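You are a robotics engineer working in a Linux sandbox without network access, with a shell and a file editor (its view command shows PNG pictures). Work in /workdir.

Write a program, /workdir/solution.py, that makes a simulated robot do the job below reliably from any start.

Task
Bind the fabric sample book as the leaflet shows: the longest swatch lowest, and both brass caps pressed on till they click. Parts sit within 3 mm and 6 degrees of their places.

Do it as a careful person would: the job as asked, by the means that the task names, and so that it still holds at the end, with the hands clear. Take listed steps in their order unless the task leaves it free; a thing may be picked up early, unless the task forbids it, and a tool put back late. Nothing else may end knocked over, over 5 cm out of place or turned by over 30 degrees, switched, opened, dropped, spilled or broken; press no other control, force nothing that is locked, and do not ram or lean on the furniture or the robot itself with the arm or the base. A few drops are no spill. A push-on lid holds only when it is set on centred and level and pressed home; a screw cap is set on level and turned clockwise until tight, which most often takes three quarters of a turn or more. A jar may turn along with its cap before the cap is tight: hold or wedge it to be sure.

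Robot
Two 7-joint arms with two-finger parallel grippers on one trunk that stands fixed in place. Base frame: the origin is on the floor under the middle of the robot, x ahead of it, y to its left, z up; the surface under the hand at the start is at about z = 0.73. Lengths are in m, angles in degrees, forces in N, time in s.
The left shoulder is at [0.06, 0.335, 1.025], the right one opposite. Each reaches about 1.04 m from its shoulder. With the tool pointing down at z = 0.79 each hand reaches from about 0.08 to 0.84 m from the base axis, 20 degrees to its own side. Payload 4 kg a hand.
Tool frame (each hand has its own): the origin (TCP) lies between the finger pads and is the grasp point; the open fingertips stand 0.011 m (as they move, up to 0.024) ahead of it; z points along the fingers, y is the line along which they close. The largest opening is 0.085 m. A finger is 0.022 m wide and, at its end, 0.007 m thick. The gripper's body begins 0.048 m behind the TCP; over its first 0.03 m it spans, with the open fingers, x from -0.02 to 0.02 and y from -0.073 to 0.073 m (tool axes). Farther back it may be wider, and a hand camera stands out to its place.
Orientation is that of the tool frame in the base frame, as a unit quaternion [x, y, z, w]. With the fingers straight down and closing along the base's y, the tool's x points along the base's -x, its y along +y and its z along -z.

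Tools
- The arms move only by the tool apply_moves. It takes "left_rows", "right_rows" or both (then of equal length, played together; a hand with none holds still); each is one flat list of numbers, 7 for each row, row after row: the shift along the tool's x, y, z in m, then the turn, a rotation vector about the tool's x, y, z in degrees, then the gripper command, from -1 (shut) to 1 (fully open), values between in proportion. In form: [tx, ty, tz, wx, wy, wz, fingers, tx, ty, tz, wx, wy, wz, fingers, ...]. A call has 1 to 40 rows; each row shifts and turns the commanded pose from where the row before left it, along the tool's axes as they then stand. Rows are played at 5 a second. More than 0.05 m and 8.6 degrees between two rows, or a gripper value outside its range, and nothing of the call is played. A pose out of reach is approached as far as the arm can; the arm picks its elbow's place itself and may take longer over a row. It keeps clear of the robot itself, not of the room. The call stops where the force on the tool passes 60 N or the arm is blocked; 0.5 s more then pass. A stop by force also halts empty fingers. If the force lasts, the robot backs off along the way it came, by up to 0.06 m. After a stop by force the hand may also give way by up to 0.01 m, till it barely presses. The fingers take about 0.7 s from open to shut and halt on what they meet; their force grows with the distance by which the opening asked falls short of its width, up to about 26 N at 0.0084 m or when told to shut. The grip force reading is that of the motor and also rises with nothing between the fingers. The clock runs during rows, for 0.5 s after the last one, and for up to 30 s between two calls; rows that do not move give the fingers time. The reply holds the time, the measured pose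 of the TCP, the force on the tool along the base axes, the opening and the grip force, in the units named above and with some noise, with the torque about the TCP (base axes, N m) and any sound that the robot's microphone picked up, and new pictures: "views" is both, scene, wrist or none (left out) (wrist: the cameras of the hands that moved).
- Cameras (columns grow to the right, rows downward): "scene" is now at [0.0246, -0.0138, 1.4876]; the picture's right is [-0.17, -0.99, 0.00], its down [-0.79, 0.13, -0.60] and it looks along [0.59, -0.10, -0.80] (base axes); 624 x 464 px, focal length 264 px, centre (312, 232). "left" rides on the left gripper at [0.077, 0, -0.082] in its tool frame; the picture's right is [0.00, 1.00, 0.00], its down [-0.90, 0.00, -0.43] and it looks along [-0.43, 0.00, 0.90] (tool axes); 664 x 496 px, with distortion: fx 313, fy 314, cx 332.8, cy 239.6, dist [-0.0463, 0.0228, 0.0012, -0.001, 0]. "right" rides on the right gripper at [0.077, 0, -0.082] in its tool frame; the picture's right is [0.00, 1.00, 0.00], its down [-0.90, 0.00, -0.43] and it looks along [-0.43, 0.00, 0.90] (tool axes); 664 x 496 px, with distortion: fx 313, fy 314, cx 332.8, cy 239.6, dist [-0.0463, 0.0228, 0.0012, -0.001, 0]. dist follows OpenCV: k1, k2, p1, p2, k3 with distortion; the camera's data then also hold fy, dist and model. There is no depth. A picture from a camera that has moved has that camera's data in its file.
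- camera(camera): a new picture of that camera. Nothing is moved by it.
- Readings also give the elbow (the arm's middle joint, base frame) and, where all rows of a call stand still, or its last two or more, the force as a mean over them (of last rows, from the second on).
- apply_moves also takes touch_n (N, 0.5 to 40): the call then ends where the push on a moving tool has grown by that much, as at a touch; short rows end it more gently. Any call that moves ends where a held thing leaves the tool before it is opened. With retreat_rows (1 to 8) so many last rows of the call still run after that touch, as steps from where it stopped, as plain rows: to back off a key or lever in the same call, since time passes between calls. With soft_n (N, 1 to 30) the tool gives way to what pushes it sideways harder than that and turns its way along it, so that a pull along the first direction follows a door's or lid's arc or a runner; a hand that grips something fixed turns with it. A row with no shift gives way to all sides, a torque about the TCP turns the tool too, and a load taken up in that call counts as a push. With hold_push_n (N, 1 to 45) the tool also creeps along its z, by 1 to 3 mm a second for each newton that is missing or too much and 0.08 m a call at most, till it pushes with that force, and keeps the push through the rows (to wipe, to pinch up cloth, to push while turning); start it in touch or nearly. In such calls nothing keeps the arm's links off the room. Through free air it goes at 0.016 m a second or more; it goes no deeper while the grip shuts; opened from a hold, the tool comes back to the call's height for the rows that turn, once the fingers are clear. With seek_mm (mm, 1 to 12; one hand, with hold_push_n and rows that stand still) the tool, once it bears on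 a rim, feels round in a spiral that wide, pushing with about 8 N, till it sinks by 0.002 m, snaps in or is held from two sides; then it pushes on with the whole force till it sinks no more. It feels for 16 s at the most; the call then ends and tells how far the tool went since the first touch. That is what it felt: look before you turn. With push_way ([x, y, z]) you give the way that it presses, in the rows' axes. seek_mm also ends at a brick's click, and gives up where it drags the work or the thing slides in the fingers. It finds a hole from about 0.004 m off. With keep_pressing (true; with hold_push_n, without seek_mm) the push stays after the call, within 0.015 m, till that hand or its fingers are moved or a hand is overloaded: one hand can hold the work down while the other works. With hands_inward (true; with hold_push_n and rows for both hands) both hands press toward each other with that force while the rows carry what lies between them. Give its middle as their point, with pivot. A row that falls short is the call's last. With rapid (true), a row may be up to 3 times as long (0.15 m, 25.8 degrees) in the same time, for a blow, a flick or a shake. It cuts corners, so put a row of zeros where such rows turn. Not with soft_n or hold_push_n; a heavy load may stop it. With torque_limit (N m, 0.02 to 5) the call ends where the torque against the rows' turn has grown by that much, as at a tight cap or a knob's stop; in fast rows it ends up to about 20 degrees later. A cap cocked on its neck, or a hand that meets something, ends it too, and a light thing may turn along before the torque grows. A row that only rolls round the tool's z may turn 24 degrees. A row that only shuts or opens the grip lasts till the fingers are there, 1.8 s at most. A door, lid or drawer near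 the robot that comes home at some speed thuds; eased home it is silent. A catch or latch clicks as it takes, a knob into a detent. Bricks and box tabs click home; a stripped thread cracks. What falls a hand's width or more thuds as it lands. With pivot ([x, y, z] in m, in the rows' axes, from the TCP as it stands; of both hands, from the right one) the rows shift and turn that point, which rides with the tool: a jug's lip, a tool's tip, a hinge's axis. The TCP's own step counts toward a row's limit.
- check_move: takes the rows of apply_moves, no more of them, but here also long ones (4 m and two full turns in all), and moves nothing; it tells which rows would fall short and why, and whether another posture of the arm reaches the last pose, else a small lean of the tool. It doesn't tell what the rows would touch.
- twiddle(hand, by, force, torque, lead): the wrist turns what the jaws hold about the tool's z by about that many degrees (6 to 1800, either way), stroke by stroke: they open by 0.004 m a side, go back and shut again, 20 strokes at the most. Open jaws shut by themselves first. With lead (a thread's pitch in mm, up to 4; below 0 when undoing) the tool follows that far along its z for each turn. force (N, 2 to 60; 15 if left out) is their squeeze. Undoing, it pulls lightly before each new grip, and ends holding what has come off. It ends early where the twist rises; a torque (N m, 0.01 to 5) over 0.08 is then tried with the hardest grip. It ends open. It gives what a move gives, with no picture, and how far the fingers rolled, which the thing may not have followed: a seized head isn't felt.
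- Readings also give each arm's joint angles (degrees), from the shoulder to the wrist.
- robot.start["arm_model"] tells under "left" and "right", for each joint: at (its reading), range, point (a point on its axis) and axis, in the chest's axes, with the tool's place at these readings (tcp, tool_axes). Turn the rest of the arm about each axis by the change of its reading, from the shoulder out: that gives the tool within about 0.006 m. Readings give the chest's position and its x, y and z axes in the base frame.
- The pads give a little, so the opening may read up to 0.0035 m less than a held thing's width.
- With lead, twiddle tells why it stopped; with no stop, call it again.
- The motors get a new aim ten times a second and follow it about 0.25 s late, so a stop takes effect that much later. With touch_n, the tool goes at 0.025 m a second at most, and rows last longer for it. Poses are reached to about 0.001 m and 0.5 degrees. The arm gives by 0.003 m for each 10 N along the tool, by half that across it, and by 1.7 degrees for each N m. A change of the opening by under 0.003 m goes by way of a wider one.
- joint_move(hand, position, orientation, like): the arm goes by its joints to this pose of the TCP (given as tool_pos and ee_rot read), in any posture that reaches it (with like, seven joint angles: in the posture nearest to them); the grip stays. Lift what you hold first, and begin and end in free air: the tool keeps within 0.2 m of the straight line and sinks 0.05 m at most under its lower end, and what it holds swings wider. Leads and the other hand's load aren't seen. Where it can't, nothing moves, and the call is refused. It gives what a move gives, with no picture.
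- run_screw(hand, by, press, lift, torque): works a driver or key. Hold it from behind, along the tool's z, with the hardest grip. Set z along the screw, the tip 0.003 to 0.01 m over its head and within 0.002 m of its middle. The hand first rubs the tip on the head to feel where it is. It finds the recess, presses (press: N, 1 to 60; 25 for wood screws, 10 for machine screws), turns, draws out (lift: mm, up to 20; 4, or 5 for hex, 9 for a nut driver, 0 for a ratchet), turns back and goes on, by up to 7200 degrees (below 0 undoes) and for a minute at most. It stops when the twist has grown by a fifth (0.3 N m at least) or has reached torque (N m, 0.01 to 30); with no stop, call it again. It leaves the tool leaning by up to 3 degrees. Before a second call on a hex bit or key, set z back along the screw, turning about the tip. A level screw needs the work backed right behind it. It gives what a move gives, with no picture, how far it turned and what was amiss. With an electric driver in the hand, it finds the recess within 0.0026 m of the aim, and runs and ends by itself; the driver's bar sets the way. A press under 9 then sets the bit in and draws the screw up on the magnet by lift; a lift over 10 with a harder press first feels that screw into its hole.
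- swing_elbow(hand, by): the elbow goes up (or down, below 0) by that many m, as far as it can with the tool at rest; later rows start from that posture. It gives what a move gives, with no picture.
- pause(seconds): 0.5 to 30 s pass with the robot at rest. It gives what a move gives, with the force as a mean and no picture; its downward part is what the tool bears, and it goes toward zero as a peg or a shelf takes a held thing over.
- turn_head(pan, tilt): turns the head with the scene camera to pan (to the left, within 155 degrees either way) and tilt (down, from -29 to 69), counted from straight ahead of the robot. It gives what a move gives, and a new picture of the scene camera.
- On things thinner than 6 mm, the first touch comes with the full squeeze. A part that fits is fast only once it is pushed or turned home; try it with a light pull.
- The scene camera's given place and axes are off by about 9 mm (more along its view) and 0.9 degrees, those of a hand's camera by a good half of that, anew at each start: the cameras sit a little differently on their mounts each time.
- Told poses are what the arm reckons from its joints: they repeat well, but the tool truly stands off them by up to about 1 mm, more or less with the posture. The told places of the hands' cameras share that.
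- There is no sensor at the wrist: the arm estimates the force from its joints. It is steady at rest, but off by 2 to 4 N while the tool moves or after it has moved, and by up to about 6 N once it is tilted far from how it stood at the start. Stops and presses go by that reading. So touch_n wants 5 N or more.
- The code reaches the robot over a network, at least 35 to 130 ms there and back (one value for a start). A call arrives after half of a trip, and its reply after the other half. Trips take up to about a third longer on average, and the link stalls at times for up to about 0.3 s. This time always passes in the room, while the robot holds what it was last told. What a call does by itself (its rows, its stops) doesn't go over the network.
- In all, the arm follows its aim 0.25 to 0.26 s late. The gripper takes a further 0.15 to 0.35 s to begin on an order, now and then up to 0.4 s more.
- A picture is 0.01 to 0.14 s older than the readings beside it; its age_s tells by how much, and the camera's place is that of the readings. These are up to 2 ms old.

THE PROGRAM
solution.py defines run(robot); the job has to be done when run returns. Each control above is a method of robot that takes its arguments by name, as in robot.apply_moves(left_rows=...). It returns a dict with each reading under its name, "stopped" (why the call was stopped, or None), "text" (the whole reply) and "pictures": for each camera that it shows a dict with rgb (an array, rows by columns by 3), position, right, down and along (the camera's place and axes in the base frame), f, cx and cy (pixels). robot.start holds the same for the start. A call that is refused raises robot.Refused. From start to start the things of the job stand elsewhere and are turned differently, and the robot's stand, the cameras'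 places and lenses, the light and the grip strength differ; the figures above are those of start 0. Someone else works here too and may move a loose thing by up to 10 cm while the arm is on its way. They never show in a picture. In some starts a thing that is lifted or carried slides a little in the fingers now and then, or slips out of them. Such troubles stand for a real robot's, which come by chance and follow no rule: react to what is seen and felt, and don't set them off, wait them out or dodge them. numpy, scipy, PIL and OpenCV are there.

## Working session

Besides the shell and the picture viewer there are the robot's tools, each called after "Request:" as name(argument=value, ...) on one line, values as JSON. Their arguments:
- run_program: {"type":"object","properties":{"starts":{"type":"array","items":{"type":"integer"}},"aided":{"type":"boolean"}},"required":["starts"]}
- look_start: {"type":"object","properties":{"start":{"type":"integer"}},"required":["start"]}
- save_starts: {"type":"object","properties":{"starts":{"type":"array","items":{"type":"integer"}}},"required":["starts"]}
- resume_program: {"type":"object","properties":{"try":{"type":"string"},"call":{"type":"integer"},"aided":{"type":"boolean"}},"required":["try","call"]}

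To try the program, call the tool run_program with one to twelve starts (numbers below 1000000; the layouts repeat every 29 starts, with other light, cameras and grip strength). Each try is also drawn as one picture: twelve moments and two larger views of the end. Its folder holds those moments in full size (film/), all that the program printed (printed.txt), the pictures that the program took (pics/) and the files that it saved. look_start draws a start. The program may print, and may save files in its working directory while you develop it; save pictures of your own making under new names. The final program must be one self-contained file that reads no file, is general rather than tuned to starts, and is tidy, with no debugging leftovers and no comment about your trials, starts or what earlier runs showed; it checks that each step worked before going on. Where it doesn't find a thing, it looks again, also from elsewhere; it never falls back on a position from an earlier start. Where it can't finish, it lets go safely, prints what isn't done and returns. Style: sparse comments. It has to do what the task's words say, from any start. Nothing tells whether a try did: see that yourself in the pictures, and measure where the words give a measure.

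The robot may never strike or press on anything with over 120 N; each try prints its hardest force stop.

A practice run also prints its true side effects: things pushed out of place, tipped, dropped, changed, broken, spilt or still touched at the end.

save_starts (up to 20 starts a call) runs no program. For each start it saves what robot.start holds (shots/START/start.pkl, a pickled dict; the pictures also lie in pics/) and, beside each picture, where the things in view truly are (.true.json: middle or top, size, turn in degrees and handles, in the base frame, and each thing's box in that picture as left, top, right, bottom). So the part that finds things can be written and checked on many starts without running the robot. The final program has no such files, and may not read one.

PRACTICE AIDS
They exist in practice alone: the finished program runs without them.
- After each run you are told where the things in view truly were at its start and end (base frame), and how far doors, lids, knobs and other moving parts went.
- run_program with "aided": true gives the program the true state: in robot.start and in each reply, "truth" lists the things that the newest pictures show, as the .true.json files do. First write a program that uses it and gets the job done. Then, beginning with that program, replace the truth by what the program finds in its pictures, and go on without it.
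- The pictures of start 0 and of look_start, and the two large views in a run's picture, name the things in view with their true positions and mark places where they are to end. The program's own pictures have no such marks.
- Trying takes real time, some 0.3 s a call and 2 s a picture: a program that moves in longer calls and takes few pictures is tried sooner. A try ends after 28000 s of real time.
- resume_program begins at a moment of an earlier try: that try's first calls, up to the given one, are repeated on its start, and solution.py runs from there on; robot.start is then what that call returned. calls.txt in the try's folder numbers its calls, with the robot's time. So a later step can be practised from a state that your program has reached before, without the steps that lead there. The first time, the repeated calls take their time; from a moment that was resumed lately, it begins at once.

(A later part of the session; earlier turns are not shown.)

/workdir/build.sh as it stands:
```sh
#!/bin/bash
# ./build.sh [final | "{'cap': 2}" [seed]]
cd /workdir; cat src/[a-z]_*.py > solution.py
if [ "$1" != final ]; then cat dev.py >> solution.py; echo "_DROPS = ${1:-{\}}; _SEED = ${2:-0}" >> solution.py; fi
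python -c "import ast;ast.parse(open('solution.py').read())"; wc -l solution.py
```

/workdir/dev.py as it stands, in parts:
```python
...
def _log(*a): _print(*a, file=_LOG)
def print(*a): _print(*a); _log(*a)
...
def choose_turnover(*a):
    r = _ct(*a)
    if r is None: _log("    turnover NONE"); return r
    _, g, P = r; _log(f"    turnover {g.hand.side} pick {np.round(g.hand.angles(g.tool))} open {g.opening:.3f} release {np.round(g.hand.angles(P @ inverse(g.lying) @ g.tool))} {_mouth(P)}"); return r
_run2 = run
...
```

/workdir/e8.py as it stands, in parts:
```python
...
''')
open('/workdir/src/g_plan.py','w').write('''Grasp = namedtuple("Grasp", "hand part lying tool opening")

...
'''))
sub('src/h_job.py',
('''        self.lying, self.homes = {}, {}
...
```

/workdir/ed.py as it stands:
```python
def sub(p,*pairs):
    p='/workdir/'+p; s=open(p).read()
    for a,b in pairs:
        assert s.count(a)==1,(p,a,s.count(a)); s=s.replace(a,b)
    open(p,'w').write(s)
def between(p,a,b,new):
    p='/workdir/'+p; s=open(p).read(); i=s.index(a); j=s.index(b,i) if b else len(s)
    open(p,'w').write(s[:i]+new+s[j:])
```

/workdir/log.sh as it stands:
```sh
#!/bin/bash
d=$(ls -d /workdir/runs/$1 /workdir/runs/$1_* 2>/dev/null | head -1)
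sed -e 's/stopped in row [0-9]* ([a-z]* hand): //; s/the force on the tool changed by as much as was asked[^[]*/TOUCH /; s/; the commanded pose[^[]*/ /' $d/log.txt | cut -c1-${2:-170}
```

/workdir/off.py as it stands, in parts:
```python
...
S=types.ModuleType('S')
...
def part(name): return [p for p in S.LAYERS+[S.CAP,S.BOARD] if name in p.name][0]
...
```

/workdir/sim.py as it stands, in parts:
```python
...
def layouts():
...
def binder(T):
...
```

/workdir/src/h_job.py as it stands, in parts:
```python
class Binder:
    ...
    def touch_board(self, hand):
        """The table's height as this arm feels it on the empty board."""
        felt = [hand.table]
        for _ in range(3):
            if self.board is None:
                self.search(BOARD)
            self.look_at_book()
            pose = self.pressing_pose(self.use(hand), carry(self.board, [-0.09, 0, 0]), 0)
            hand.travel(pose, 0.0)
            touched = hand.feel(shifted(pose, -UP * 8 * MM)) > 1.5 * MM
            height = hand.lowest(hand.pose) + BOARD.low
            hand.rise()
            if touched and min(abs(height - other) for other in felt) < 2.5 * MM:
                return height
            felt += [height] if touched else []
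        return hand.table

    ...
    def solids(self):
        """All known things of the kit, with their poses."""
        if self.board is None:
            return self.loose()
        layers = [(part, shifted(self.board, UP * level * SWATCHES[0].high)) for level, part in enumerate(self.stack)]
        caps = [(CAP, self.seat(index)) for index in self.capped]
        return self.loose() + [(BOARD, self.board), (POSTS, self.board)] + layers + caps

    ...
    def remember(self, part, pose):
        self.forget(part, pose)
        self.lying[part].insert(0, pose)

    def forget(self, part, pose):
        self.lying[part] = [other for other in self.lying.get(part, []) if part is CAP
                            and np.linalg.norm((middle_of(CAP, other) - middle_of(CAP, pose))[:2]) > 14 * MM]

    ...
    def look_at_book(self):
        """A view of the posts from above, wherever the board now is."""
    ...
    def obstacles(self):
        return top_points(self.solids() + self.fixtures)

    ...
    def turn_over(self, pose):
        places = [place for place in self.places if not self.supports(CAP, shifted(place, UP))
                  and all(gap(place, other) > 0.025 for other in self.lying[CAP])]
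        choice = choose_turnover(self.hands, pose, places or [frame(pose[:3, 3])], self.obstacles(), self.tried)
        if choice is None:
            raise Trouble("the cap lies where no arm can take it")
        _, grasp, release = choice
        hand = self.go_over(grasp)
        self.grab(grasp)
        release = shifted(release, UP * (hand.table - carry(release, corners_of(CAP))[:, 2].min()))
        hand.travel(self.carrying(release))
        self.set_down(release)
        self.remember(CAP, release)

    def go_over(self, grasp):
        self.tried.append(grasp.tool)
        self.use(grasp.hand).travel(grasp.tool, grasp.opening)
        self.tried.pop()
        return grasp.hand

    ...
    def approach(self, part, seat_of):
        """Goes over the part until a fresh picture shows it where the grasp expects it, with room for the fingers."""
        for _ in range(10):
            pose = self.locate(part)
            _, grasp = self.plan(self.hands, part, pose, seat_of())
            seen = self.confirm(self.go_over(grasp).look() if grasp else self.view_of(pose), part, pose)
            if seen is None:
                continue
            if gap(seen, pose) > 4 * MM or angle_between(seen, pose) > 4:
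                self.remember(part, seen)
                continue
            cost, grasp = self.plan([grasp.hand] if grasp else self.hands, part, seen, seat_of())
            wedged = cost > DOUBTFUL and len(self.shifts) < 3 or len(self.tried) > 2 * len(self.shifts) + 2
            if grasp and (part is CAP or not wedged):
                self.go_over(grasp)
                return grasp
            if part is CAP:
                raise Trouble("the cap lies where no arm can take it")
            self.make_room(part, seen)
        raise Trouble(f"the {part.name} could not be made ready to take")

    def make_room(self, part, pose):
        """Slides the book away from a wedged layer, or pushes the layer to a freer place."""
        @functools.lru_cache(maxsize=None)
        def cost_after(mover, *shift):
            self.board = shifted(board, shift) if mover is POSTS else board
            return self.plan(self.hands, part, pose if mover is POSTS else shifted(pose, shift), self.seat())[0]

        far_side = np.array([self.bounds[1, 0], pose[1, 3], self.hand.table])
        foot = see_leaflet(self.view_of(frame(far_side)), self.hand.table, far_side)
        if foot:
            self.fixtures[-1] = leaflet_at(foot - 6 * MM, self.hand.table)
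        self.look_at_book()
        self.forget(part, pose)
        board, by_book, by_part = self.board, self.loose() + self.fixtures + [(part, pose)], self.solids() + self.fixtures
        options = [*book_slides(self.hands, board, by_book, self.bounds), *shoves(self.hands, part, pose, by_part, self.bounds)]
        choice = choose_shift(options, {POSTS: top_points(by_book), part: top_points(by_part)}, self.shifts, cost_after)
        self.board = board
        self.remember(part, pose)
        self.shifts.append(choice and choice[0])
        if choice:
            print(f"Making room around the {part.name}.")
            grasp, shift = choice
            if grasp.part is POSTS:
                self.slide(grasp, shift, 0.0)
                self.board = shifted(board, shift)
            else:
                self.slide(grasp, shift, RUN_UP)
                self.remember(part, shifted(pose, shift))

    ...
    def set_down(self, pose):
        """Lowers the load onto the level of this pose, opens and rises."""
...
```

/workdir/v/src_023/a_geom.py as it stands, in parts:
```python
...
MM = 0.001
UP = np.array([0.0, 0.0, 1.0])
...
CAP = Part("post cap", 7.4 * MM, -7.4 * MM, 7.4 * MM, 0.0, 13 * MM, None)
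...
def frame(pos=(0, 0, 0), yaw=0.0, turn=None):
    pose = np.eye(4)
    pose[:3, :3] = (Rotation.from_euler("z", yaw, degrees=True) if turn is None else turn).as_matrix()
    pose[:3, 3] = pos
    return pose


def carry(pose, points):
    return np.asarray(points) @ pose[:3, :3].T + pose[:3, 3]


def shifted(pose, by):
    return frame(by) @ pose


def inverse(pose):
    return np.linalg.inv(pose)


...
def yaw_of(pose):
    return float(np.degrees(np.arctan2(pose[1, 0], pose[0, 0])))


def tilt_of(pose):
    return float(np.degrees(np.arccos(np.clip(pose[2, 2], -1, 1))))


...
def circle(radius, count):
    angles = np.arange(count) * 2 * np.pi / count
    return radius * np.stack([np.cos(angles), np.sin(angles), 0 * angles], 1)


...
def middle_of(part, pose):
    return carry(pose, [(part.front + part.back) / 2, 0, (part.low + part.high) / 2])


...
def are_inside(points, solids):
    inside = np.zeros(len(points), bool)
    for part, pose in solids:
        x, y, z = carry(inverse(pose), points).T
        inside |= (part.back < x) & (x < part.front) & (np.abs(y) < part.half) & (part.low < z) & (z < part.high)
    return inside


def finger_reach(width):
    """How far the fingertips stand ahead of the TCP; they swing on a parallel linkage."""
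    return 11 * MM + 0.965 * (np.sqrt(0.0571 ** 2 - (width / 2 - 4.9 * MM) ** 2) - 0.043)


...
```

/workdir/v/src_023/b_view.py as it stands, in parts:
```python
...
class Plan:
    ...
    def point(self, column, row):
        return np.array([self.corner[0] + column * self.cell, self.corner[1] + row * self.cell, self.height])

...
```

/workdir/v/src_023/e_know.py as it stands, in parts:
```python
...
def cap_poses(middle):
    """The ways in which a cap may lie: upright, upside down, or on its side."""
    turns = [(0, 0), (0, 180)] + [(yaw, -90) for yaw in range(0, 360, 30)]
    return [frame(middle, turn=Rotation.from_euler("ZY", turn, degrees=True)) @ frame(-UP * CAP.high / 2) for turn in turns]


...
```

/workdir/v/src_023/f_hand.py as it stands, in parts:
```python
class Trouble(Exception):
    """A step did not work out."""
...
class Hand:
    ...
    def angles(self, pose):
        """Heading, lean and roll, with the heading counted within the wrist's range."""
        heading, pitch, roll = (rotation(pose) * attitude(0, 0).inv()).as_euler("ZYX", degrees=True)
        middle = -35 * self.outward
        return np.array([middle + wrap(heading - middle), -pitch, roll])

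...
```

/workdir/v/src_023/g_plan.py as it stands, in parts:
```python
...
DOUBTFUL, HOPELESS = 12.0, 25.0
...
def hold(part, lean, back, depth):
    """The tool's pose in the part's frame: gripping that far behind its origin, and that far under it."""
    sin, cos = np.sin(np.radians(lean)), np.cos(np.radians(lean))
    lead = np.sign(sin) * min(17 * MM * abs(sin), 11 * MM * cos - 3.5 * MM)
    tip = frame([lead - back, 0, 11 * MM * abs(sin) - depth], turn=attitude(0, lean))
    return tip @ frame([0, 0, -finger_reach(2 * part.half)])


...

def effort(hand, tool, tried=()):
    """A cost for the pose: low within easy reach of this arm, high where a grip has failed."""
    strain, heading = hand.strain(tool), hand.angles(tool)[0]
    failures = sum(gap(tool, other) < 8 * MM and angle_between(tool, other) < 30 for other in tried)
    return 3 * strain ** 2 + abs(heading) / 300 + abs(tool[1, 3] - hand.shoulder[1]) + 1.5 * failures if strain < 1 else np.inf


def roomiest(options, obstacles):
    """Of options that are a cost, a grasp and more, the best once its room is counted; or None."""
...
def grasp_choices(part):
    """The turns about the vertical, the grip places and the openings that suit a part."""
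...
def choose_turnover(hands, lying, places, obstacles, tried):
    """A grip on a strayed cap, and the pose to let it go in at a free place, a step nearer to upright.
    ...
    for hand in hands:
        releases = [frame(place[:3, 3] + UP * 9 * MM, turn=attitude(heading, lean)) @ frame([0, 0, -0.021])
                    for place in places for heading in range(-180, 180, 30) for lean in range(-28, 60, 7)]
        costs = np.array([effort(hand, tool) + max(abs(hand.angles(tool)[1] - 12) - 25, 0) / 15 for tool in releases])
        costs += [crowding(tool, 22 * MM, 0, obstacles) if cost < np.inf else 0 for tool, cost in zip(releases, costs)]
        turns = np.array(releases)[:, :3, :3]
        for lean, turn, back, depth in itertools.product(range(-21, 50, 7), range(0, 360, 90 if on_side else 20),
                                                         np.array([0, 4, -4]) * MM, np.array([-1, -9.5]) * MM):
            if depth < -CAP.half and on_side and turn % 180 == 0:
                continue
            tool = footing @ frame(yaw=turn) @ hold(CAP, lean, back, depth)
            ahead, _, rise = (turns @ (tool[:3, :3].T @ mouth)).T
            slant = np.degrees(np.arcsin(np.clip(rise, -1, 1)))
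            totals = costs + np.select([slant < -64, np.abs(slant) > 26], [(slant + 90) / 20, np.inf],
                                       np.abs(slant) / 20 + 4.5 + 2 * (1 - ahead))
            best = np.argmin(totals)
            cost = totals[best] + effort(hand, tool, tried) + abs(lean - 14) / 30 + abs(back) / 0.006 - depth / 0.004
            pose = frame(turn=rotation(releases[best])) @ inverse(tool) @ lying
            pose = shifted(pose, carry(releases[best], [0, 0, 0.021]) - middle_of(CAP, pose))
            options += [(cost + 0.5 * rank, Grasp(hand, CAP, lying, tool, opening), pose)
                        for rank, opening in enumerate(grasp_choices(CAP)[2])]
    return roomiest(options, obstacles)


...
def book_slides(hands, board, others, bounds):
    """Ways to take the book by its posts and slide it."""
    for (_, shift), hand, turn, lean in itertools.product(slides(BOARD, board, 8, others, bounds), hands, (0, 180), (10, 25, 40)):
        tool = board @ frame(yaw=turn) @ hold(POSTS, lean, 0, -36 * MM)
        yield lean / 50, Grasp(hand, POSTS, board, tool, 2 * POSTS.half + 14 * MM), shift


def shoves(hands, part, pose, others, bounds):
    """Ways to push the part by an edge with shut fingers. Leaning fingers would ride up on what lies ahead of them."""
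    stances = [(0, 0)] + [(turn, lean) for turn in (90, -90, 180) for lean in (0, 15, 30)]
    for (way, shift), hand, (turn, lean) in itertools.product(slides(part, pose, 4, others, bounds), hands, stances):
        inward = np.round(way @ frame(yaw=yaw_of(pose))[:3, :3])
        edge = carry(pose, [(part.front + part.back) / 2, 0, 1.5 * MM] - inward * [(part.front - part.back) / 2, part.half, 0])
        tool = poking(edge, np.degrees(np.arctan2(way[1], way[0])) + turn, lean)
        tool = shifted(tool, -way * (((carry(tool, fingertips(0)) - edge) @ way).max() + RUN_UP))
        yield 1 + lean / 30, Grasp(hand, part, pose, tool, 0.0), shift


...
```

```bash
cd /workdir && python - <<'E'
from ed import *
sub('src/g_plan.py',
('''            if depth < -CAP.half and on_side and turn % 180 == 0:
                continue
            tool = footing @ frame(yaw=turn) @ hold(CAP, lean, back, depth)
''','''            tool = footing @ frame(yaw=turn) @ hold(CAP, lean, back, depth)
            beside = np.linalg.norm(np.maximum(np.abs(carry(inverse(tool), middle)) - [11 * MM, 1, finger_reach(2 * CAP.half)], 0))
            if beside > 3 * MM or depth < -CAP.half and on_side and turn % 180 == 0:
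                continue
'''),
('''abs(back) / 0.006 - depth / 0.004
''','''abs(back) / 0.006 + (beside - depth) / 0.005
'''),
('''                        for rank, opening in enumerate(grasp_choices(CAP)[2])]
    return roomiest(options, obstacles)
''','''                        for rank, opening in enumerate(grasp_choices(CAP)[2])]
    return roomiest(options, obstacles) or (HOPELESS, None, None)
'''),
('''def effort(hand, tool, tried=()):''','''def hemming(point, obstacles):
    """A cost for a place that is not free on all sides."""
    room = np.linalg.norm((obstacles[obstacles[:, 2] > point[2] + 4 * MM] - point)[:, :2], axis=1).min()
    return max(30 * MM - room, 0) / (1.2 * MM)


def effort(hand, tool, tried=()):'''))
sub('src/h_job.py',
('''        choice = choose_turnover(self.hands, pose, places or [frame(pose[:3, 3])], self.obstacles(), self.tried)
        if choice is None:
            raise Trouble("the cap lies where no arm can take it")
        _, grasp, release = choice
        hand = self.go_over(grasp)
''','''        cost, grasp, release = choose_turnover(self.hands, pose, places or [frame(pose[:3, 3])], self.obstacles(), self.tried)
        if self.is_wedged(cost):
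            self.make_room(CAP, pose)
            return
        hand = self.go_over(grasp)
'''),
('''        self.set_down(release)
        self.remember(CAP, release)
''','''        self.set_down(release)
        self.remember(CAP, release)
        self.tried.pop()
'''),
('''            wedged = cost > DOUBTFUL and len(self.shifts) < 3 or len(self.tried) > 2 * len(self.shifts) + 2
            if grasp and (part is CAP or not wedged):
                self.go_over(grasp)
                return grasp
            if part is CAP:
                raise Trouble("the cap lies where no arm can take it")
            self.make_room(part, seen)
''','''            if not self.is_wedged(cost):
                self.go_over(grasp)
                return grasp
            self.make_room(part, seen)
'''),
('''    def make_room(self, part, pose):
        """Slides the book away from a wedged layer, or pushes the layer to a freer place."""
        @functools.lru_cache(maxsize=None)
        def cost_after(mover, *shift):
''','''    def is_wedged(self, cost):
        """Whether to make room first: the best grasp has a high cost, or grasps keep failing."""
        return cost >= (DOUBTFUL if len(self.shifts) < 3 else HOPELESS) or len(self.tried) > 2 * len(self.shifts) + 2

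    def make_room(self, part, pose):
        """Slides the book away from a wedged layer, or pushes the layer or cap to a freer place."""
        @functools.lru_cache(maxsize=None)
        def cost_after(mover, *shift):
            if part is CAP:
                return hemming(pose[:3, 3] + shift, self.obstacles())
'''),
('''        self.look_at_book()
        self.forget(part, pose)
''','''        self.look_at_book()
        self.forget(part, pose)
        if part is CAP:
            pose, self.troubled = frame(middle_of(CAP, pose) - UP * CAP.high / 2, yaw_of(self.board)), True
'''),
('''        options = [*book_slides(self.hands, board, by_book, self.bounds), *shoves(self.hands, part, pose, by_part, self.bounds)]
''','''        options = list(shoves(self.hands, part, pose, by_part, self.bounds))
        options += [] if part is CAP else book_slides(self.hands, board, by_book, self.bounds)
'''))
sub('dev.py',('''    if r is None: _log("    turnover NONE"); return r
    _, g, P = r; _log(f"    turnover {g.hand.side}''','''    if r[1] is None: _log("    turnover NONE"); return r
    _, g, P = r; _log(f"    turnover cost {r[0]:.1f} {g.hand.side}'''))
E
cat > t32.py <<'E'
from sim import *
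import time
L=pickle.load(open('v/layouts.pkl','rb')); rng=np.random.default_rng(int(sys.argv[1]))
for k in range(int(sys.argv[2])):
    s=sorted(L)[rng.integers(len(L))]; b=binder(L[s]); b.stack=list(S.LAYERS); b.lying={S.CAP:[]}
    for h in b.hands: h.table=0.73
    while True:
        p=S.carry(b.board,[rng.uniform(-0.17,0.03),rng.choice([-1,1])*rng.uniform(0.043,0.075),0]); p[2]=0.73
        if S.are_inside(p+np.vstack([S.circle(0.0075,12)])+S.UP*0.0015,b.fixtures).any(): p[2]=0.733
        if not S.are_inside(p+S.circle(0.007,12)+S.UP*0.006,b.fixtures+b.solids()).any(): break
    pose=S.cap_poses(p+S.UP*0.0074)[rng.integers(1,14)]
    t0=time.time(); c,g,r=S.choose_turnover(b.hands,pose,b.places,b.obstacles(),[])
    out=f"L{s} rel {np.round(S.carry(S.inverse(b.board),p)*1000)} tilt {S.tilt_of(pose):.0f} cost {c:.1f} {g and np.round(g.hand.angles(g.tool))} {time.time()-t0:.0f}s"
    if c>=S.DOUBTFUL:
        got=[]; b.view_of=lambda p:None; S.see_leaflet=lambda *a:None; b.look_at_book=lambda:None; b.slide=lambda g,sh,u:got.append((g,sh)); S.print=lambda *a:None
        b.make_room(S.CAP,pose)
        out+=" -> "+(f"shove {np.round(got[0][1][:2]*1000)} {np.round(got[0][0].hand.angles(got[0][0].tool))} then {S.choose_turnover(b.hands,S.shifted(pose,got[0][1]),b.places,(b.lying.__setitem__(S.CAP,[]),b.obstacles())[1],[])[0]:.1f}" if got else "NO REMEDY")+f" {time.time()-t0:.0f}s"
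    print(out,flush=True)
E
python t32.py 1 14 > v/o1.txt 2>&1 & python t32.py 2 14; wait; cat v/o1.txt
```

```text
L24 rel [-110.  -69.  -12.] tilt 90 cost 9.0 [30. 14. -0.] 1s
L3 rel [-50.  49. -12.] tilt 90 cost 21.0 [-120.    7.    0.] 1s -> shove [15. -0.] [89. 15.  0.] then 22.0 2s
L25 rel [-115.  -64.  -12.] tilt 90 cost 9.1 [-120.   21.    0.] 1s
L16 rel [-140.   64.   -9.] tilt 90 cost 6.0 [120.  49.   0.] 0s
L27 rel [-33. -49. -12.] tilt 90 cost 22.1 [30. 49.  0.] 1s -> shove [-160.   -6.] [92. 30.  0.] then 7.9 2s
L10 rel [-76. -65.  -9.] tilt 90 cost 17.5 [ 60. -21.   0.] 1s -> shove [130.   2.] [-89.  15.  -0.] then 6.0 2s
L4 rel [ -4.  59. -12.] tilt 90 cost 7.0 [-90.  21.   0.] 0s
L20 rel [-102.   50.  -12.] tilt 90 cost 10.6 [60. 21.  0.] 1s
L8 rel [-93.  74. -12.] tilt 90 cost 4.6 [ 90. -21.   0.] 0s
L17 rel [-17.  49. -12.] tilt 90 cost 21.5 [-60.  35.   0.] 1s -> shove [15. -3.] [80. -0.  0.] then 11.9 2s
L28 rel [-134.  -62.  -12.] tilt 90 cost 3.9 [30. 49. -0.] 0s
L4 rel [-166.   46.  -12.] tilt 90 cost 5.3 [-90.  49.   0.] 0s
L8 rel [-55.  63. -12.] tilt 90 cost 6.2 [120.  14.   0.] 0s
L15 rel [23. 65. -9.] tilt 90 cost 9.8 [-60.  28.   0.] 0s
L14 rel [ 20.  48. -12.] tilt 90 cost 25.0 None 0s -> NO REMEDY 1s
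L27 rel [-108.   69.   -9.] tilt 90 cost 19.3 [30. -0.  0.] 1s -> shove [-150.   -5.] [-88.  15.   0.] then 5.4 2s
L8 rel [-60. -44. -12.] tilt 90 cost 24.6 [120.  49.   0.] 1s -> shove [-160.    3.] [-1. 15.  0.] then 3.8 2s
L22 rel [-62.  68.  -9.] tilt 90 cost 8.8 [90. -7.  0.] 1s
L4 rel [-79. -47.  -9.] tilt 90 cost 6.0 [90. 49.  0.] 0s
L12 rel [-129.   67.  -12.] tilt 90 cost 5.1 [60. 42.  0.] 0s
L2 rel [-73. -74. -12.] tilt 90 cost 9.3 [-30.  28.   0.] 1s
L27 rel [-25. -52. -12.] tilt 90 cost 7.1 [90. 42.  0.] 0s
L21 rel [ 24. -60.  -9.] tilt 90 cost 11.0 [-30.  14.   0.] 1s
L4 rel [ 13.  44. -12.] tilt 90 cost 25.0 None 1s -> shove [-15.   0.] [-90.  30.   0.] then 25.0 1s
L15 rel [-78. -64.  -9.] tilt 180 cost 11.6 [80. 49.  0.] 1s
L22 rel [-51.  51. -12.] tilt 90 cost 7.7 [-90.  35.   0.] 1s
L24 rel [-68.  67.  -9.] tilt 90 cost 8.7 [60. 14.  0.] 1s
L2 rel [ -6. -65.  -9.] tilt 90 cost 8.8 [60. 14.  0.] 1s
```

```bash
cd /workdir && python - <<'E'
from ed import *
sub('src/g_plan.py',('return max(30 * MM - room, 0) / (1.2 * MM)','return max(30 * MM - room, 0) / (0.6 * MM)'),
('''        edge = carry(pose, [(part.front + part.back) / 2, 0, 1.5 * MM] - inward * [(part.front - part.back) / 2, part.half, 0])
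''','''        middle = [(part.front + part.back) / 2, 0, (6 if part is CAP else 1.5) * MM]
        edge = carry(pose, middle - inward * [(part.front - part.back) / 2, part.half, 0])
'''))
E
python t32.py 1 40 2>&1 | grep -e "->" > v/o1.txt & python t32.py 2 40 | grep -e "->"; wait; cat v/o1.txt
```

```text
L3 rel [-50.  49. -12.] tilt 90 cost 21.0 [-120.    7.    0.] 1s -> shove [-160.    3.] [-1. 15.  0.] then 9.9 2s
L27 rel [-33. -49. -12.] tilt 90 cost 22.1 [30. 49.  0.] 1s -> shove [-160.   -6.] [92. 30.  0.] then 7.9 2s
L10 rel [-76. -65.  -9.] tilt 90 cost 17.5 [ 60. -21.   0.] 1s -> shove [130.   2.] [-89.  15.  -0.] then 6.0 2s
L17 rel [-17.  49. -12.] tilt 90 cost 21.5 [-60.  35.   0.] 1s -> shove [-118.   21.] [-100.   30.    0.] then 18.5 2s
L14 rel [ -5. -47. -12.] tilt 90 cost 25.0 None 0s -> NO REMEDY 1s
L2 rel [ 26. -53. -12.] tilt 90 cost 21.2 [30. 49.  0.] 0s -> NO REMEDY 1s
L8 rel [ 12. -45. -12.] tilt 90 cost 21.3 [60. 42. -0.] 1s -> NO REMEDY 1s
L26 rel [-36. -51. -12.] tilt 90 cost 17.8 [30. 49. -0.] 1s -> shove [-159.  -14.] [95. 30.  0.] then 3.9 1s
L17 rel [-31. -46. -12.] tilt 90 cost 21.3 [60. 42.  0.] 1s -> shove [-158.   28.] [80. 30.  0.] then 4.0 2s
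L8 rel [ 20. -48.  -9.] tilt 90 cost 20.8 [-60.  14.  -0.] 1s -> NO REMEDY 1s
L15 rel [-34. -72.  -9.] tilt 90 cost 20.3 [60. 21.  0.] 0s -> shove [ 1. 15.] [-2. 30.  0.] then 8.7 1s
L14 rel [ 20.  48. -12.] tilt 90 cost 25.0 None 0s -> NO REMEDY 1s
L27 rel [-108.   69.   -9.] tilt 90 cost 19.3 [30. -0.  0.] 1s -> shove [-150.   -5.] [-88.  15.   0.] then 5.4 2s
L8 rel [-60. -44. -12.] tilt 90 cost 24.6 [120.  49.   0.] 1s -> shove [-160.    3.] [-1. -0.  0.] then 3.8 1s
L4 rel [ 13.  44. -12.] tilt 90 cost 25.0 None 1s -> NO REMEDY 1s
L14 rel [  1. -71. -12.] tilt 90 cost 25.0 None 0s -> shove [-15.  -3.] [13. 30.  0.] then 11.5 1s
L25 rel [-76.  43. -12.] tilt 90 cost 22.3 [-120.   49.    0.] 1s -> shove [159. -14.] [-95.  30.   0.] then 5.1 2s
L14 rel [14. 69. -9.] tilt 90 cost 24.7 [60. 28.  0.] 0s -> shove [-117.  -27.] [13. 30.  0.] then 5.8 1s
L1 rel [-118.   46.  -12.] tilt 90 cost 18.9 [-60. -21.   0.] 1s -> shove [-85.   1.] [89. 15.  0.] then 3.9 2s
L17 rel [ -2.  55. -12.] tilt 90 cost 20.8 [-30.  42.  -0.] 1s -> shove [25. -4.] [-100.   30.    0.] then 9.4 2s
L26 rel [-12.  62.  -9.] tilt 90 cost 20.5 [-30.  21.   0.] 1s -> shove [-159.  -14.] [-85.  30.   0.] then 6.2 1s
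L3 rel [-72.  47. -12.] tilt 90 cost 20.4 [-60.  42.   0.] 1s -> shove [-120.    2.] [-1. -0.  0.] then 7.5 2s
L26 rel [-13.  52.  -9.] tilt 90 cost 16.6 [-60.  49.   0.] 1s -> shove [-159.  -14.] [-85.  30.   0.] then 4.8 1s
```

```bash
cd /workdir && ./build.sh "{'cap': 2}" 3
```

```text
1913 solution.py
```

Request:
run_program(starts=[3,5,12,27], aided=true)

```text
start 3: the program ran to its end; ended at 536 s after 530 calls; force stops 0; side effects: none; picture: runs/025_start3/film.png
truly, at the start (base frame, m): sample book back board middle [0.659, 0.052, 0.76], turned -91.0 degrees; blue twill swatch middle [0.685, -0.049, 0.744], turned -87.0 degrees; yellow tweed swatch middle [0.689, 0.222, 0.744], turned -87.0 degrees; green velvet swatch middle [0.547, -0.132, 0.744], turned -87.0 degrees; pink linen swatch middle [0.536, 0.138, 0.744], turned -87.0 degrees; grey wool swatch middle [0.524, 0.214, 0.744], turned -87.0 degrees; red canvas swatch middle [0.687, -0.125, 0.744], turned -87.0 degrees; teal corduroy swatch middle [0.523, -0.058, 0.744], turned -87.0 degrees; sample book clamp bar middle [0.652, 0.144, 0.746], turned -87.0 degrees; brass post cap middle [0.439, 0.003, 0.736], turned -156.0 degrees; brass post cap middle [0.521, 0.039, 0.736], turned -38.0 degrees; ribbed card rest middle [0.625, -0.09, 0.736], turned -87.0 degrees; black screw foot middle [0.665, -0.385, 0.841], turned -90.0 degrees; brass leg ferrule middle [0.665, -0.385, 0.826], turned -90.0 degrees; new beech bobbin middle [0.725, -0.255, 0.742], turned -90.0 degrees; white leg bead middle [0.665, -0.385, 0.815], turned -90.0 degrees
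truly, at the end (base frame, m): sample book back board middle [0.66, 0.053, 0.76], turned -90.0 degrees; blue twill swatch middle [0.663, 0.054, 0.744], turned -91.0 degrees; yellow tweed swatch middle [0.672, 0.054, 0.749], turned -91.0 degrees; green velvet swatch middle [0.68, 0.054, 0.753], turned -91.0 degrees; pink linen swatch middle [0.689, 0.054, 0.758], turned -91.0 degrees; grey wool swatch middle [0.697, 0.054, 0.762], turned -91.0 degrees; red canvas swatch middle [0.706, 0.053, 0.767], turned -91.0 degrees; teal corduroy swatch middle [0.714, 0.053, 0.771], turned -91.0 degrees; sample book clamp bar middle [0.73, 0.053, 0.777], turned -91.0 degrees; brass post cap middle [0.73, 0.038, 0.789], turned 164.0 degrees; brass post cap middle [0.73, 0.068, 0.789], turned 57.0 degrees; black screw foot middle [0.665, -0.385, 0.841], turned -90.0 degrees; white leg bead middle [0.665, -0.385, 0.815], turned -90.0 degrees; ribbed card rest middle [0.621, 0.18, 0.736], turned -87.0 degrees; ribbed card rest middle [0.625, -0.09, 0.736], turned -87.0 degrees; grey leg baluster middle [0.665, -0.385, 0.796], turned -90.0 degrees
Trying again to press a cap on till it clicks: PRACTICE drop of the post cap in row 1 of 8.
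Trying again to press a cap on till it clicks: PRACTICE drop of the post cap in row 0 of 5.
Trying again to press a cap on till it clicks: the fingers did not get the post cap.
Making room around the post cap.
Trying again to press a cap on till it clicks: PRACTICE drop of the post cap in row 3 of 7.
Trying again to press a cap on till it clicks: PRACTICE drop of the post cap in row 1 of 3.
The book is bound.
calls 530 pictures 114 cpu 63 clock 536.4

start 5: the program ran to its end; ended at 568 s after 530 calls; force stops 0; side effects: none; picture: runs/025_start5/film.png
truly, at the start (base frame, m): sample book back board middle [0.649, -0.046, 0.76], turned -85.0 degrees; blue twill swatch middle [0.687, -0.181, 0.744], turned -91.0 degrees; yellow tweed swatch middle [0.693, 0.136, 0.744], turned -89.0 degrees; green velvet swatch middle [0.544, -0.255, 0.744], turned -91.0 degrees; pink linen swatch middle [0.537, 0.058, 0.744], turned -89.0 degrees; grey wool swatch middle [0.528, 0.134, 0.744], turned -89.0 degrees; red canvas swatch middle [0.684, -0.257, 0.744], turned -91.0 degrees; teal corduroy swatch middle [0.525, -0.179, 0.744], turned -91.0 degrees; sample book clamp bar middle [0.654, 0.059, 0.746], turned -89.0 degrees; brass post cap middle [0.522, -0.083, 0.736], turned -164.0 degrees; brass post cap middle [0.521, -0.012, 0.736], turned -102.0 degrees; ribbed card rest middle [0.623, 0.097, 0.736], turned -89.0 degrees; ribbed card rest middle [0.624, -0.219, 0.736], turned -91.0 degrees; black screw foot middle [0.665, -0.485, 0.841], turned -90.0 degrees; brass leg ferrule middle [0.665, -0.485, 0.826], turned -90.0 degrees; new beech bobbin middle [0.725, -0.355, 0.742], turned -90.0 degrees
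truly, at the end (base frame, m): sample book back board middle [0.653, -0.046, 0.76], turned -86.0 degrees; blue twill swatch middle [0.656, -0.046, 0.744], turned -85.0 degrees; yellow tweed swatch middle [0.664, -0.045, 0.749], turned -86.0 degrees; green velvet swatch middle [0.673, -0.044, 0.753], turned -86.0 degrees; pink linen swatch middle [0.681, -0.043, 0.758], turned -86.0 degrees; grey wool swatch middle [0.69, -0.043, 0.762], turned -86.0 degrees; red canvas swatch middle [0.698, -0.043, 0.767], turned -85.0 degrees; teal corduroy swatch middle [0.707, -0.042, 0.771], turned -85.0 degrees; sample book clamp bar middle [0.723, -0.041, 0.777], turned -85.0 degrees; brass post cap middle [0.721, -0.026, 0.789], turned -159.0 degrees; brass post cap middle [0.724, -0.056, 0.789], turned 108.0 degrees; ribbed card rest middle [0.623, 0.097, 0.736], turned -89.0 degrees; ribbed card rest middle [0.624, -0.219, 0.736], turned -91.0 degrees; sample book leaflet middle [0.891, -0.048, 0.863], turned -89.0 degrees; new beech bobbin middle [0.725, -0.355, 0.742], turned -90.0 degrees
Trying again to press a cap on till it clicks: PRACTICE drop of the post cap in row 0 of 3.
Trying again to press a cap on till it clicks: PRACTICE drop of the post cap in row 0 of 7.
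Trying again to press a cap on till it clicks: PRACTICE drop of the post cap in row 4 of 5.
Trying again to press a cap on till it clicks: PRACTICE drop of the post cap in row 5 of 6.
The book is bound.
calls 530 pictures 105 cpu 65 clock 567.8

start 12: the program ran to its end; ended at 1858 s after 1577 calls; force stops 0; side effects: book cap1 on the floor; picture: runs/025_start12/film.png
truly, at the start (base frame, m): sample book back board middle [0.706, 0.041, 0.76], turned -85.0 degrees; blue twill swatch middle [0.709, -0.043, 0.744], turned -90.0 degrees; yellow tweed swatch middle [0.72, 0.228, 0.744], turned -84.0 degrees; green velvet swatch middle [0.567, -0.12, 0.744], turned -90.0 degrees; pink linen swatch middle [0.572, 0.136, 0.744], turned -84.0 degrees; grey wool swatch middle [0.556, 0.211, 0.744], turned -84.0 degrees; red canvas swatch middle [0.707, -0.119, 0.744], turned -90.0 degrees; teal corduroy swatch middle [0.547, -0.044, 0.744], turned -90.0 degrees; sample book clamp bar middle [0.688, 0.148, 0.746], turned -84.0 degrees; brass post cap middle [0.577, 0.059, 0.736], turned 30.0 degrees; brass post cap middle [0.512, -0.183, 0.736], turned -62.0 degrees; ribbed card rest middle [0.647, -0.082, 0.736], turned -90.0 degrees; ribbed card rest middle [0.654, 0.183, 0.736], turned -84.0 degrees; black screw foot middle [0.715, -0.385, 0.841], turned -90.0 degrees; white leg bead middle [0.715, -0.385, 0.815], turned -90.0 degrees; grey leg baluster middle [0.715, -0.385, 0.796], turned -90.0 degrees
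truly, at the end (base frame, m): sample book back board middle [0.71, 0.042, 0.76], turned -85.0 degrees; blue twill swatch middle [0.713, 0.042, 0.744], turned -85.0 degrees; ribbed card rest middle [0.647, -0.082, 0.736], turned -90.0 degrees; sample book leaflet middle [0.939, 0.055, 0.863], turned -90.0 degrees; black screw foot middle [0.715, -0.385, 0.841], turned -90.0 degrees; white leg bead middle [0.715, -0.385, 0.815], turned -90.0 degrees; grey leg baluster middle [0.715, -0.385, 0.796], turned -90.0 degrees; dark leg collar middle [0.715, -0.385, 0.778], turned -90.0 degrees; split grey bobbin middle [0.715, -0.385, 0.76], turned -90.0 degrees; new beech bobbin middle [0.775, -0.255, 0.742], turned -90.0 degrees; red scrap tray middle [0.765, -0.525, 0.744], turned -90.0 degrees
Trying again to press a cap on till it clicks: PRACTICE drop of the post cap in row 1 of 6.
Trying again to press a cap on till it clicks: PRACTICE drop of the post cap in row 0 of 10.
Trying again to press a cap on till it clicks: the post cap was not found.
Trying again to press a cap on till it clicks: the post cap was not found.
Trying again to press a cap on till it clicks: the post cap was not found.
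Trying again to press a cap on till it clicks: the post cap was not found.
Trying again to press a cap on till it clicks: the post cap was not found.
Trying again to press a cap on till it clicks: the post cap was not found.
Trying again to press a cap on till it clicks: the post cap was not found.
Trying again to press a cap on till it clicks: the post cap was not found.
Trying again to press a cap on till it clicks: the post cap was not found.
Trying again to press a cap on till it clicks: the post cap was not found.
Not finished: could not press a cap on till it clicks.
calls 1577 pictures 416 cpu 378 clock 1858.1

start 27: the program ran to its end; ended at 830 s after 705 calls; force stops 0; side effects: none; picture: runs/025_start27/film.png
truly, at the start (base frame, m): sample book back board middle [0.643, 0.064, 0.76], turned -88.0 degrees; blue twill swatch middle [0.675, -0.026, 0.744], turned -90.0 degrees; yellow tweed swatch middle [0.691, 0.231, 0.744], turned -88.0 degrees; green velvet swatch middle [0.533, -0.102, 0.744], turned -90.0 degrees; pink linen swatch middle [0.537, 0.149, 0.744], turned -88.0 degrees; grey wool swatch middle [0.526, 0.225, 0.744], turned -88.0 degrees; red canvas swatch middle [0.673, -0.102, 0.744], turned -90.0 degrees; teal corduroy swatch middle [0.513, -0.027, 0.744], turned -90.0 degrees; sample book clamp bar middle [0.654, 0.153, 0.746], turned -88.0 degrees; brass post cap middle [0.442, 0.179, 0.736], turned 9.0 degrees; brass post cap middle [0.445, 0.214, 0.736], turned 44.0 degrees; ribbed card rest middle [0.613, -0.064, 0.736], turned -90.0 degrees; black screw foot middle [0.665, -0.385, 0.841], turned -90.0 degrees; brass leg ferrule middle [0.665, -0.385, 0.826], turned -90.0 degrees; new beech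 bobbin middle [0.725, -0.255, 0.742], turned -90.0 degrees; white leg bead middle [0.665, -0.385, 0.815], turned -90.0 degrees
truly, at the end (base frame, m): sample book back board middle [0.647, 0.063, 0.76], turned -88.0 degrees; blue twill swatch middle [0.65, 0.063, 0.744], turned -87.0 degrees; yellow tweed swatch middle [0.658, 0.063, 0.749], turned -87.0 degrees; green velvet swatch middle [0.667, 0.063, 0.753], turned -87.0 degrees; pink linen swatch middle [0.675, 0.064, 0.758], turned -87.0 degrees; grey wool swatch middle [0.684, 0.064, 0.762], turned -87.0 degrees; red canvas swatch middle [0.692, 0.065, 0.767], turned -87.0 degrees; teal corduroy swatch middle [0.701, 0.065, 0.771], turned -87.0 degrees; sample book clamp bar middle [0.717, 0.066, 0.777], turned -87.0 degrees; brass post cap middle [0.717, 0.081, 0.789], turned 110.0 degrees; brass post cap middle [0.718, 0.051, 0.789], turned -37.0 degrees; ribbed card rest middle [0.622, 0.19, 0.736], turned -88.0 degrees; ribbed card rest middle [0.613, -0.064, 0.736], turned -90.0 degrees; sample book leaflet middle [0.892, 0.052, 0.863], turned -90.0 degrees; new beech bobbin middle [0.725, -0.255, 0.742], turned -90.0 degrees
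Trying again to press a cap on till it clicks: PRACTICE drop of the post cap in row 2 of 12.
Trying again to press a cap on till it clicks: PRACTICE drop of the post cap in row 5 of 8.
Trying again to press a cap on till it clicks: PRACTICE drop of the post cap in row 0 of 5.
Trying again to press a cap on till it clicks: PRACTICE drop of the post cap in row 1 of 12.
The post cap missed the post; lining it up again.
Trying again to press a cap on till it clicks: the cap is not on its post.
The book is bound.
calls 705 pictures 145 cpu 86 clock 829.8
```

```bash
cd /workdir && ./log.sh 025_start12 200 | awk '/PRACTICE/{c++} c>=1' | grep -v "^ v[0-9]* .*examine" | head -42; echo ......; ./log.sh 025_start27 200 | awk '/PRACTICE/{c++} c>=4' | grep -v "^ v[0-9]* .*examine" | head -50; grep -n "thud" runs/025_start12/log.txt | head
```

```text
Trying again to press a cap on till it clicks: PRACTICE drop of the post cap in row 1 of 6.
  MOVED brass post cap [ 0.512 -0.183  0.736] -> [0.622 0.051 0.749] 183.0 88
 v51 [291] left view_of t=354.6 j=[28, 57, 1, 58, 15, 46, -43]
    find_posts False ({0},) [779.6  47.6 740.3] [6.3 0.  0. ]
    find_posts True (set(),) [780.   47.7 740.3] [6.1 0.  0. ]
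    examine_cap mid [ 513.  -183.7  734.5] tilt 0 mouth -180 truth [([0.512, -0.183, 0.736], 28.0, 0)]
 v56 [306] left approach t=365.8 j=[58, 54, 4, 64, 16, 50, -65]
    confirm post cap [ 513.1 -183.9  728.3] [0. 0. 0.]
    approach post cap left [ 513.1 -183.9  728.3] [0. 0. 0.] ang [ 0. 20.  0.] open 0.030 back -5 room 15.7 truth [([0.512, -0.183, 0.736], 28.0, 0)]
    feel short 0.2 off [-0.3  0.4]
    feel short -0.5 off [-0.1  0.2]
    shut to 0.0000: 0.0148
  [315] left stop= ['heard: thud'] at [0.7451, 0.0605, 0.8253] F=[-0.7, 0.0, 1.6] w=0.0268
Trying again to press a cap on till it clicks: PRACTICE drop of the post cap in row 0 of 10.
  MOVED brass post cap [0.622 0.051 0.749] -> [ 0.746 -0.341  0.006] -40.0 0
 v57 [318] left view_of t=379.8 j=[28, 57, 1, 58, 15, 46, -43]
    find_posts False ({0},) [780.   47.7 740.3] [6.1 0.  0. ]
    find_posts True (set(),) [780.1  47.5 740.3] [6.6 0.  0. ]
 v58 [321] left search t=381.9 j=[32, 42, 2, 77, 18, 39, -43]
    examine_cap mid [623.6  50.4 747.6] tilt 87 mouth -171 truth [([0.622, 0.051, 0.749], 183.0, 88), ([0.746, -0.341, 0.006], -40.0, 0)]
    turnover cost 6.3 left pick [  9. -14.   0.] open 0.030 release [ 0. 49. -0.] mid [578.   60.3 738.3] tilt 24 mouth -180
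    feel short 0.1 off [0.  0.3]
    feel short -1.0 off [-0.4 -0.1]
    shut to 0.0000: 0.0148
    feel short 0.4 off [1.4 0.3]
    examine_cap mid [573.4  61.2 734.5] tilt 0 mouth -180 truth [([0.572, 0.061, 0.736], 106.0, 0), ([0.746, -0.341, 0.006], -40.0, 0)]
 v69 [366] left approach t=425.9 j=[8, 42, -25, 98, 30, 24, -11]
    confirm post cap [573.1  60.7 728.3] [0. 0. 0.]
    approach post cap left [573.1  60.7 728.3] [-40.   0.   0.] ang [-40.  20.   0.] open 0.030 back -5 room 13.7 truth [([0.572, 0.061, 0.736], 106.0, 0), ([0.746, -0.341, 0.006], -40.0, 0)]
    feel short -0.5 off [ 0.  -0.5]
    feel short -0.2 off [0.2 0.3]
    shut to 0.0000: 0.0148
 v70 [376] left line_up t=437.9 j=[22, 58, -8, 56, 22, 49, -43]
    see_load slid 0.3 tipped 0.8 at [749.4  60.2 797.8] [5.5 0.3 0.4] truth [([0.748, 0.061, 0.806], 152.0, 0), ([0.746, -0.341, 0.006], -40.0, 0)]
    find_posts True () [779.9  48.2 740.3] [5.6 0.  0. ]
    feel short -0.2 off [-0.4 -0.8]
 v71 [382] left enter t=443.4 j=[22, 63, -7, 48, 22, 52, -41]
    see_load slid 0.2 tipped 0.8 at [778.1  62.7 783.1] [6.  0.4 1. ] truth [([0.777, 0.063, 0.791], 152.0, 1), ([0.746, -0.341, 0.006], -40.0, 0)]
  [383] left stop= ['heard: snap'] at [0.7756, 0.0621, 0.8096] F=[-6.0, 1.6, 15.0] w=0.0148
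 v72 [389] left view_of t=451.9 j=[25, 57, -5, 59, 22, 47, -46]
    find_posts True ({0},) [780.5  47.9 740.3] [5.4 0.  0. ]
 v73 [392] left search t=453.9 j=[28, 43, -5, 77, 25, 40, -47]
......
Trying again to press a cap on till it clicks: PRACTICE drop of the post cap in row 1 of 12.
  MOVED brass post cap [0.717 0.08  0.794] -> [0.557 0.206 0.742] 24.0 147
 v93 [483] left view_of t=587.2 j=[50, 54, 43, 79, -38, 39, -2]
    find_posts False ({0, 1},) [718.4  65.1 740.8] [1.8 0.  0. ]
    find_posts True ({0},) [718.4  64.8 741.3] [1.8 0.  0. ]
 v94 [486] left search t=589.0 j=[56, 45, 47, 86, -34, 39, -3]
    examine_cap False truth [([0.557, 0.206, 0.742], 24.0, 147)]
 v100 [504] left search t=602.2 j=[77, 44, 53, 93, -30, 38, -19]
    examine_cap mid [557.3 205.2 741.9] tilt 22 mouth 92 truth [([0.716, 0.08, 0.789], 200.0, 0), ([0.557, 0.206, 0.742], 24.0, 147)]
 v105 [523] left approach t=626.1 j=[65, 76, 75, 74, -30, 76, -83]
    confirm post cap [558.2 206.1 735.9] [ 0.8  0.5 21.9]
    approach post cap left [558.2 206.1 735.9] [ 79.9 -21.4   4.6] ang [78. 41.  6.] open 0.030 back -5 room 9.9 truth [([0.557, 0.206, 0.742], 24.0, 147)]
    feel short -0.1 off [ 0.2 -0.2]
    feel short -0.3 off [-0.4  0. ]
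    shut to 0.0000: 0.0147
 v106 [533] left line_up t=639.0 j=[48, 56, 42, 71, -34, 45, -8]
    see_load slid 0.5 tipped 0.5 at [691.   50.6 799.4] [ 2.7 -0.3  0. ] truth [([0.716, 0.08, 0.789], 200.0, 0), ([0.691, 0.051, 0.805], -60.0, 170)]
    find_posts True () [718.1  64.9 741.3] [2.2 0.  0. ]
    feel short 6.6 off [2.3 0.1]
 v107 [537] left enter t=642.5 j=[45, 60, 41, 64, -35, 48, -8]
    see_load slid 0.1 tipped 1.0 at [721.3  50.  790.9] [ 2.1 -1.3 -0.1] truth [([0.716, 0.08, 0.789], 200.0, 0), ([0.721, 0.05, 0.797], -57.0, 177)]
The post cap missed the post; lining it up again.
 v108 [541] left line_up t=644.8 j=[48, 56, 41, 71, -34, 46, -7]
    see_load slid 0.5 tipped 1.2 at [689.7  48.2 799.1] [ 2.3 -1.1 -0.3] truth [([0.716, 0.08, 0.789], 200.0, 0), ([0.689, 0.049, 0.805], -56.0, 178)]
    find_posts True () [718.3  64.5 741.3] [1.8 0.  0. ]
  [546] left stop=TOUCH [] at [0.7164, 0.05, 0.8196] F=[-2.5, -2.6, 2.9] w=0.0143
    feel short 6.4 off [0.1 0.7]
 v109 [547] left enter t=650.4 j=[44, 60, 41, 63, -35, 50, -7]
    see_load slid 0.3 tipped 0.5 at [718.7  50.2 790.8] [ 1.7 -0.6  0.2] truth [([0.716, 0.08, 0.789], 200.0, 0), ([0.718, 0.051, 0.797], -56.0, 180)]
  [548] left stop= [] at [0.7191, 0.0491, 0.8186] F=[-2.4, -1.6, 14.7] w=0.0143
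  MOVED brass post cap [0.721 0.05  0.797] -> [0.761 0.051 0.736] -43.0 180
 v110 [554] left view_of t=658.7 j=[49, 54, 41, 78, -35, 39, -5]
    find_posts False ({0, 1},) [718.3  64.5 741.3] [1.8 0.  0. ]
    find_posts True ({0},) [718.3  64.5 741.3] [2. 0. 0.]
Trying again to press a cap on till it clicks: the cap is not on its post.
 v111 [557] left view_of t=660.2 j=[49, 54, 41, 78, -35, 39, -5]
    find_posts False ({0, 1},) [718.3  64.5 741.3] [2. 0. 0.]
    find_posts True ({0},) [718.3  64.5 741.3] [2. 0. 0.]
    examine_cap mid [762.5  50.8 737.4] tilt 178 mouth -176 truth [([0.716, 0.08, 0.789], 200.0, 0), ([0.761, 0.051, 0.736], -43.0, 180)]
    turnover cost 12.6 left pick [-176.  -14.    0.] open 0.030 release [-150.   56.   -0.] mid [441.9 180.4 738. ] tilt 112 mouth 30
 v116 [572] left view_of t=673.2 j=[45, 59, 40, 67, -36, 44, -5]
 v117 [575] left view_of t=674.7 j=[49, 53, 41, 79, -35, 39, -5]
    find_posts True () [718.2  64.8 741.3] [1.8 0.  0. ]
    examine_cap mid [762.4  50.8 737.3] tilt 178 mouth 155 truth [([0.716, 0.08, 0.789], 200.0, 0), ([0.761, 0.051, 0.736], -43.0, 180)]
    turnover cost 12.7 left pick [-185.  -14.    0.] open 0.030 release [-150.   56.    0.] mid [441.9 180.4 738. ] tilt 112 mouth 31
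 v122 [590] left view_of t=687.5 j=[45, 59, 40, 66, -35, 44, -5]
 v123 [593] left view_of t=689.0 j=[49, 53, 40, 79, -34, 38, -5]
    find_posts True () [718.1  64.8 741.3] [1.9 0.  0. ]
    examine_cap mid [762.5  50.7 737.1] tilt 177 mouth 148 truth [([0.716, 0.08, 0.789], 200.0, 0), ([0.761, 0.051, 0.736], -43.0, 180)]
    turnover cost 15.7 left pick [-172.  -14.    0.] open 0.030 release [-150.   56.    0.] mid [441.9 180.4 738. ] tilt 112 mouth 32
194:  [315] left stop= ['heard: thud'] at [0.7451, 0.0605, 0.8253] F=[-0.7, 0.0, 1.6] w=0.0268
```

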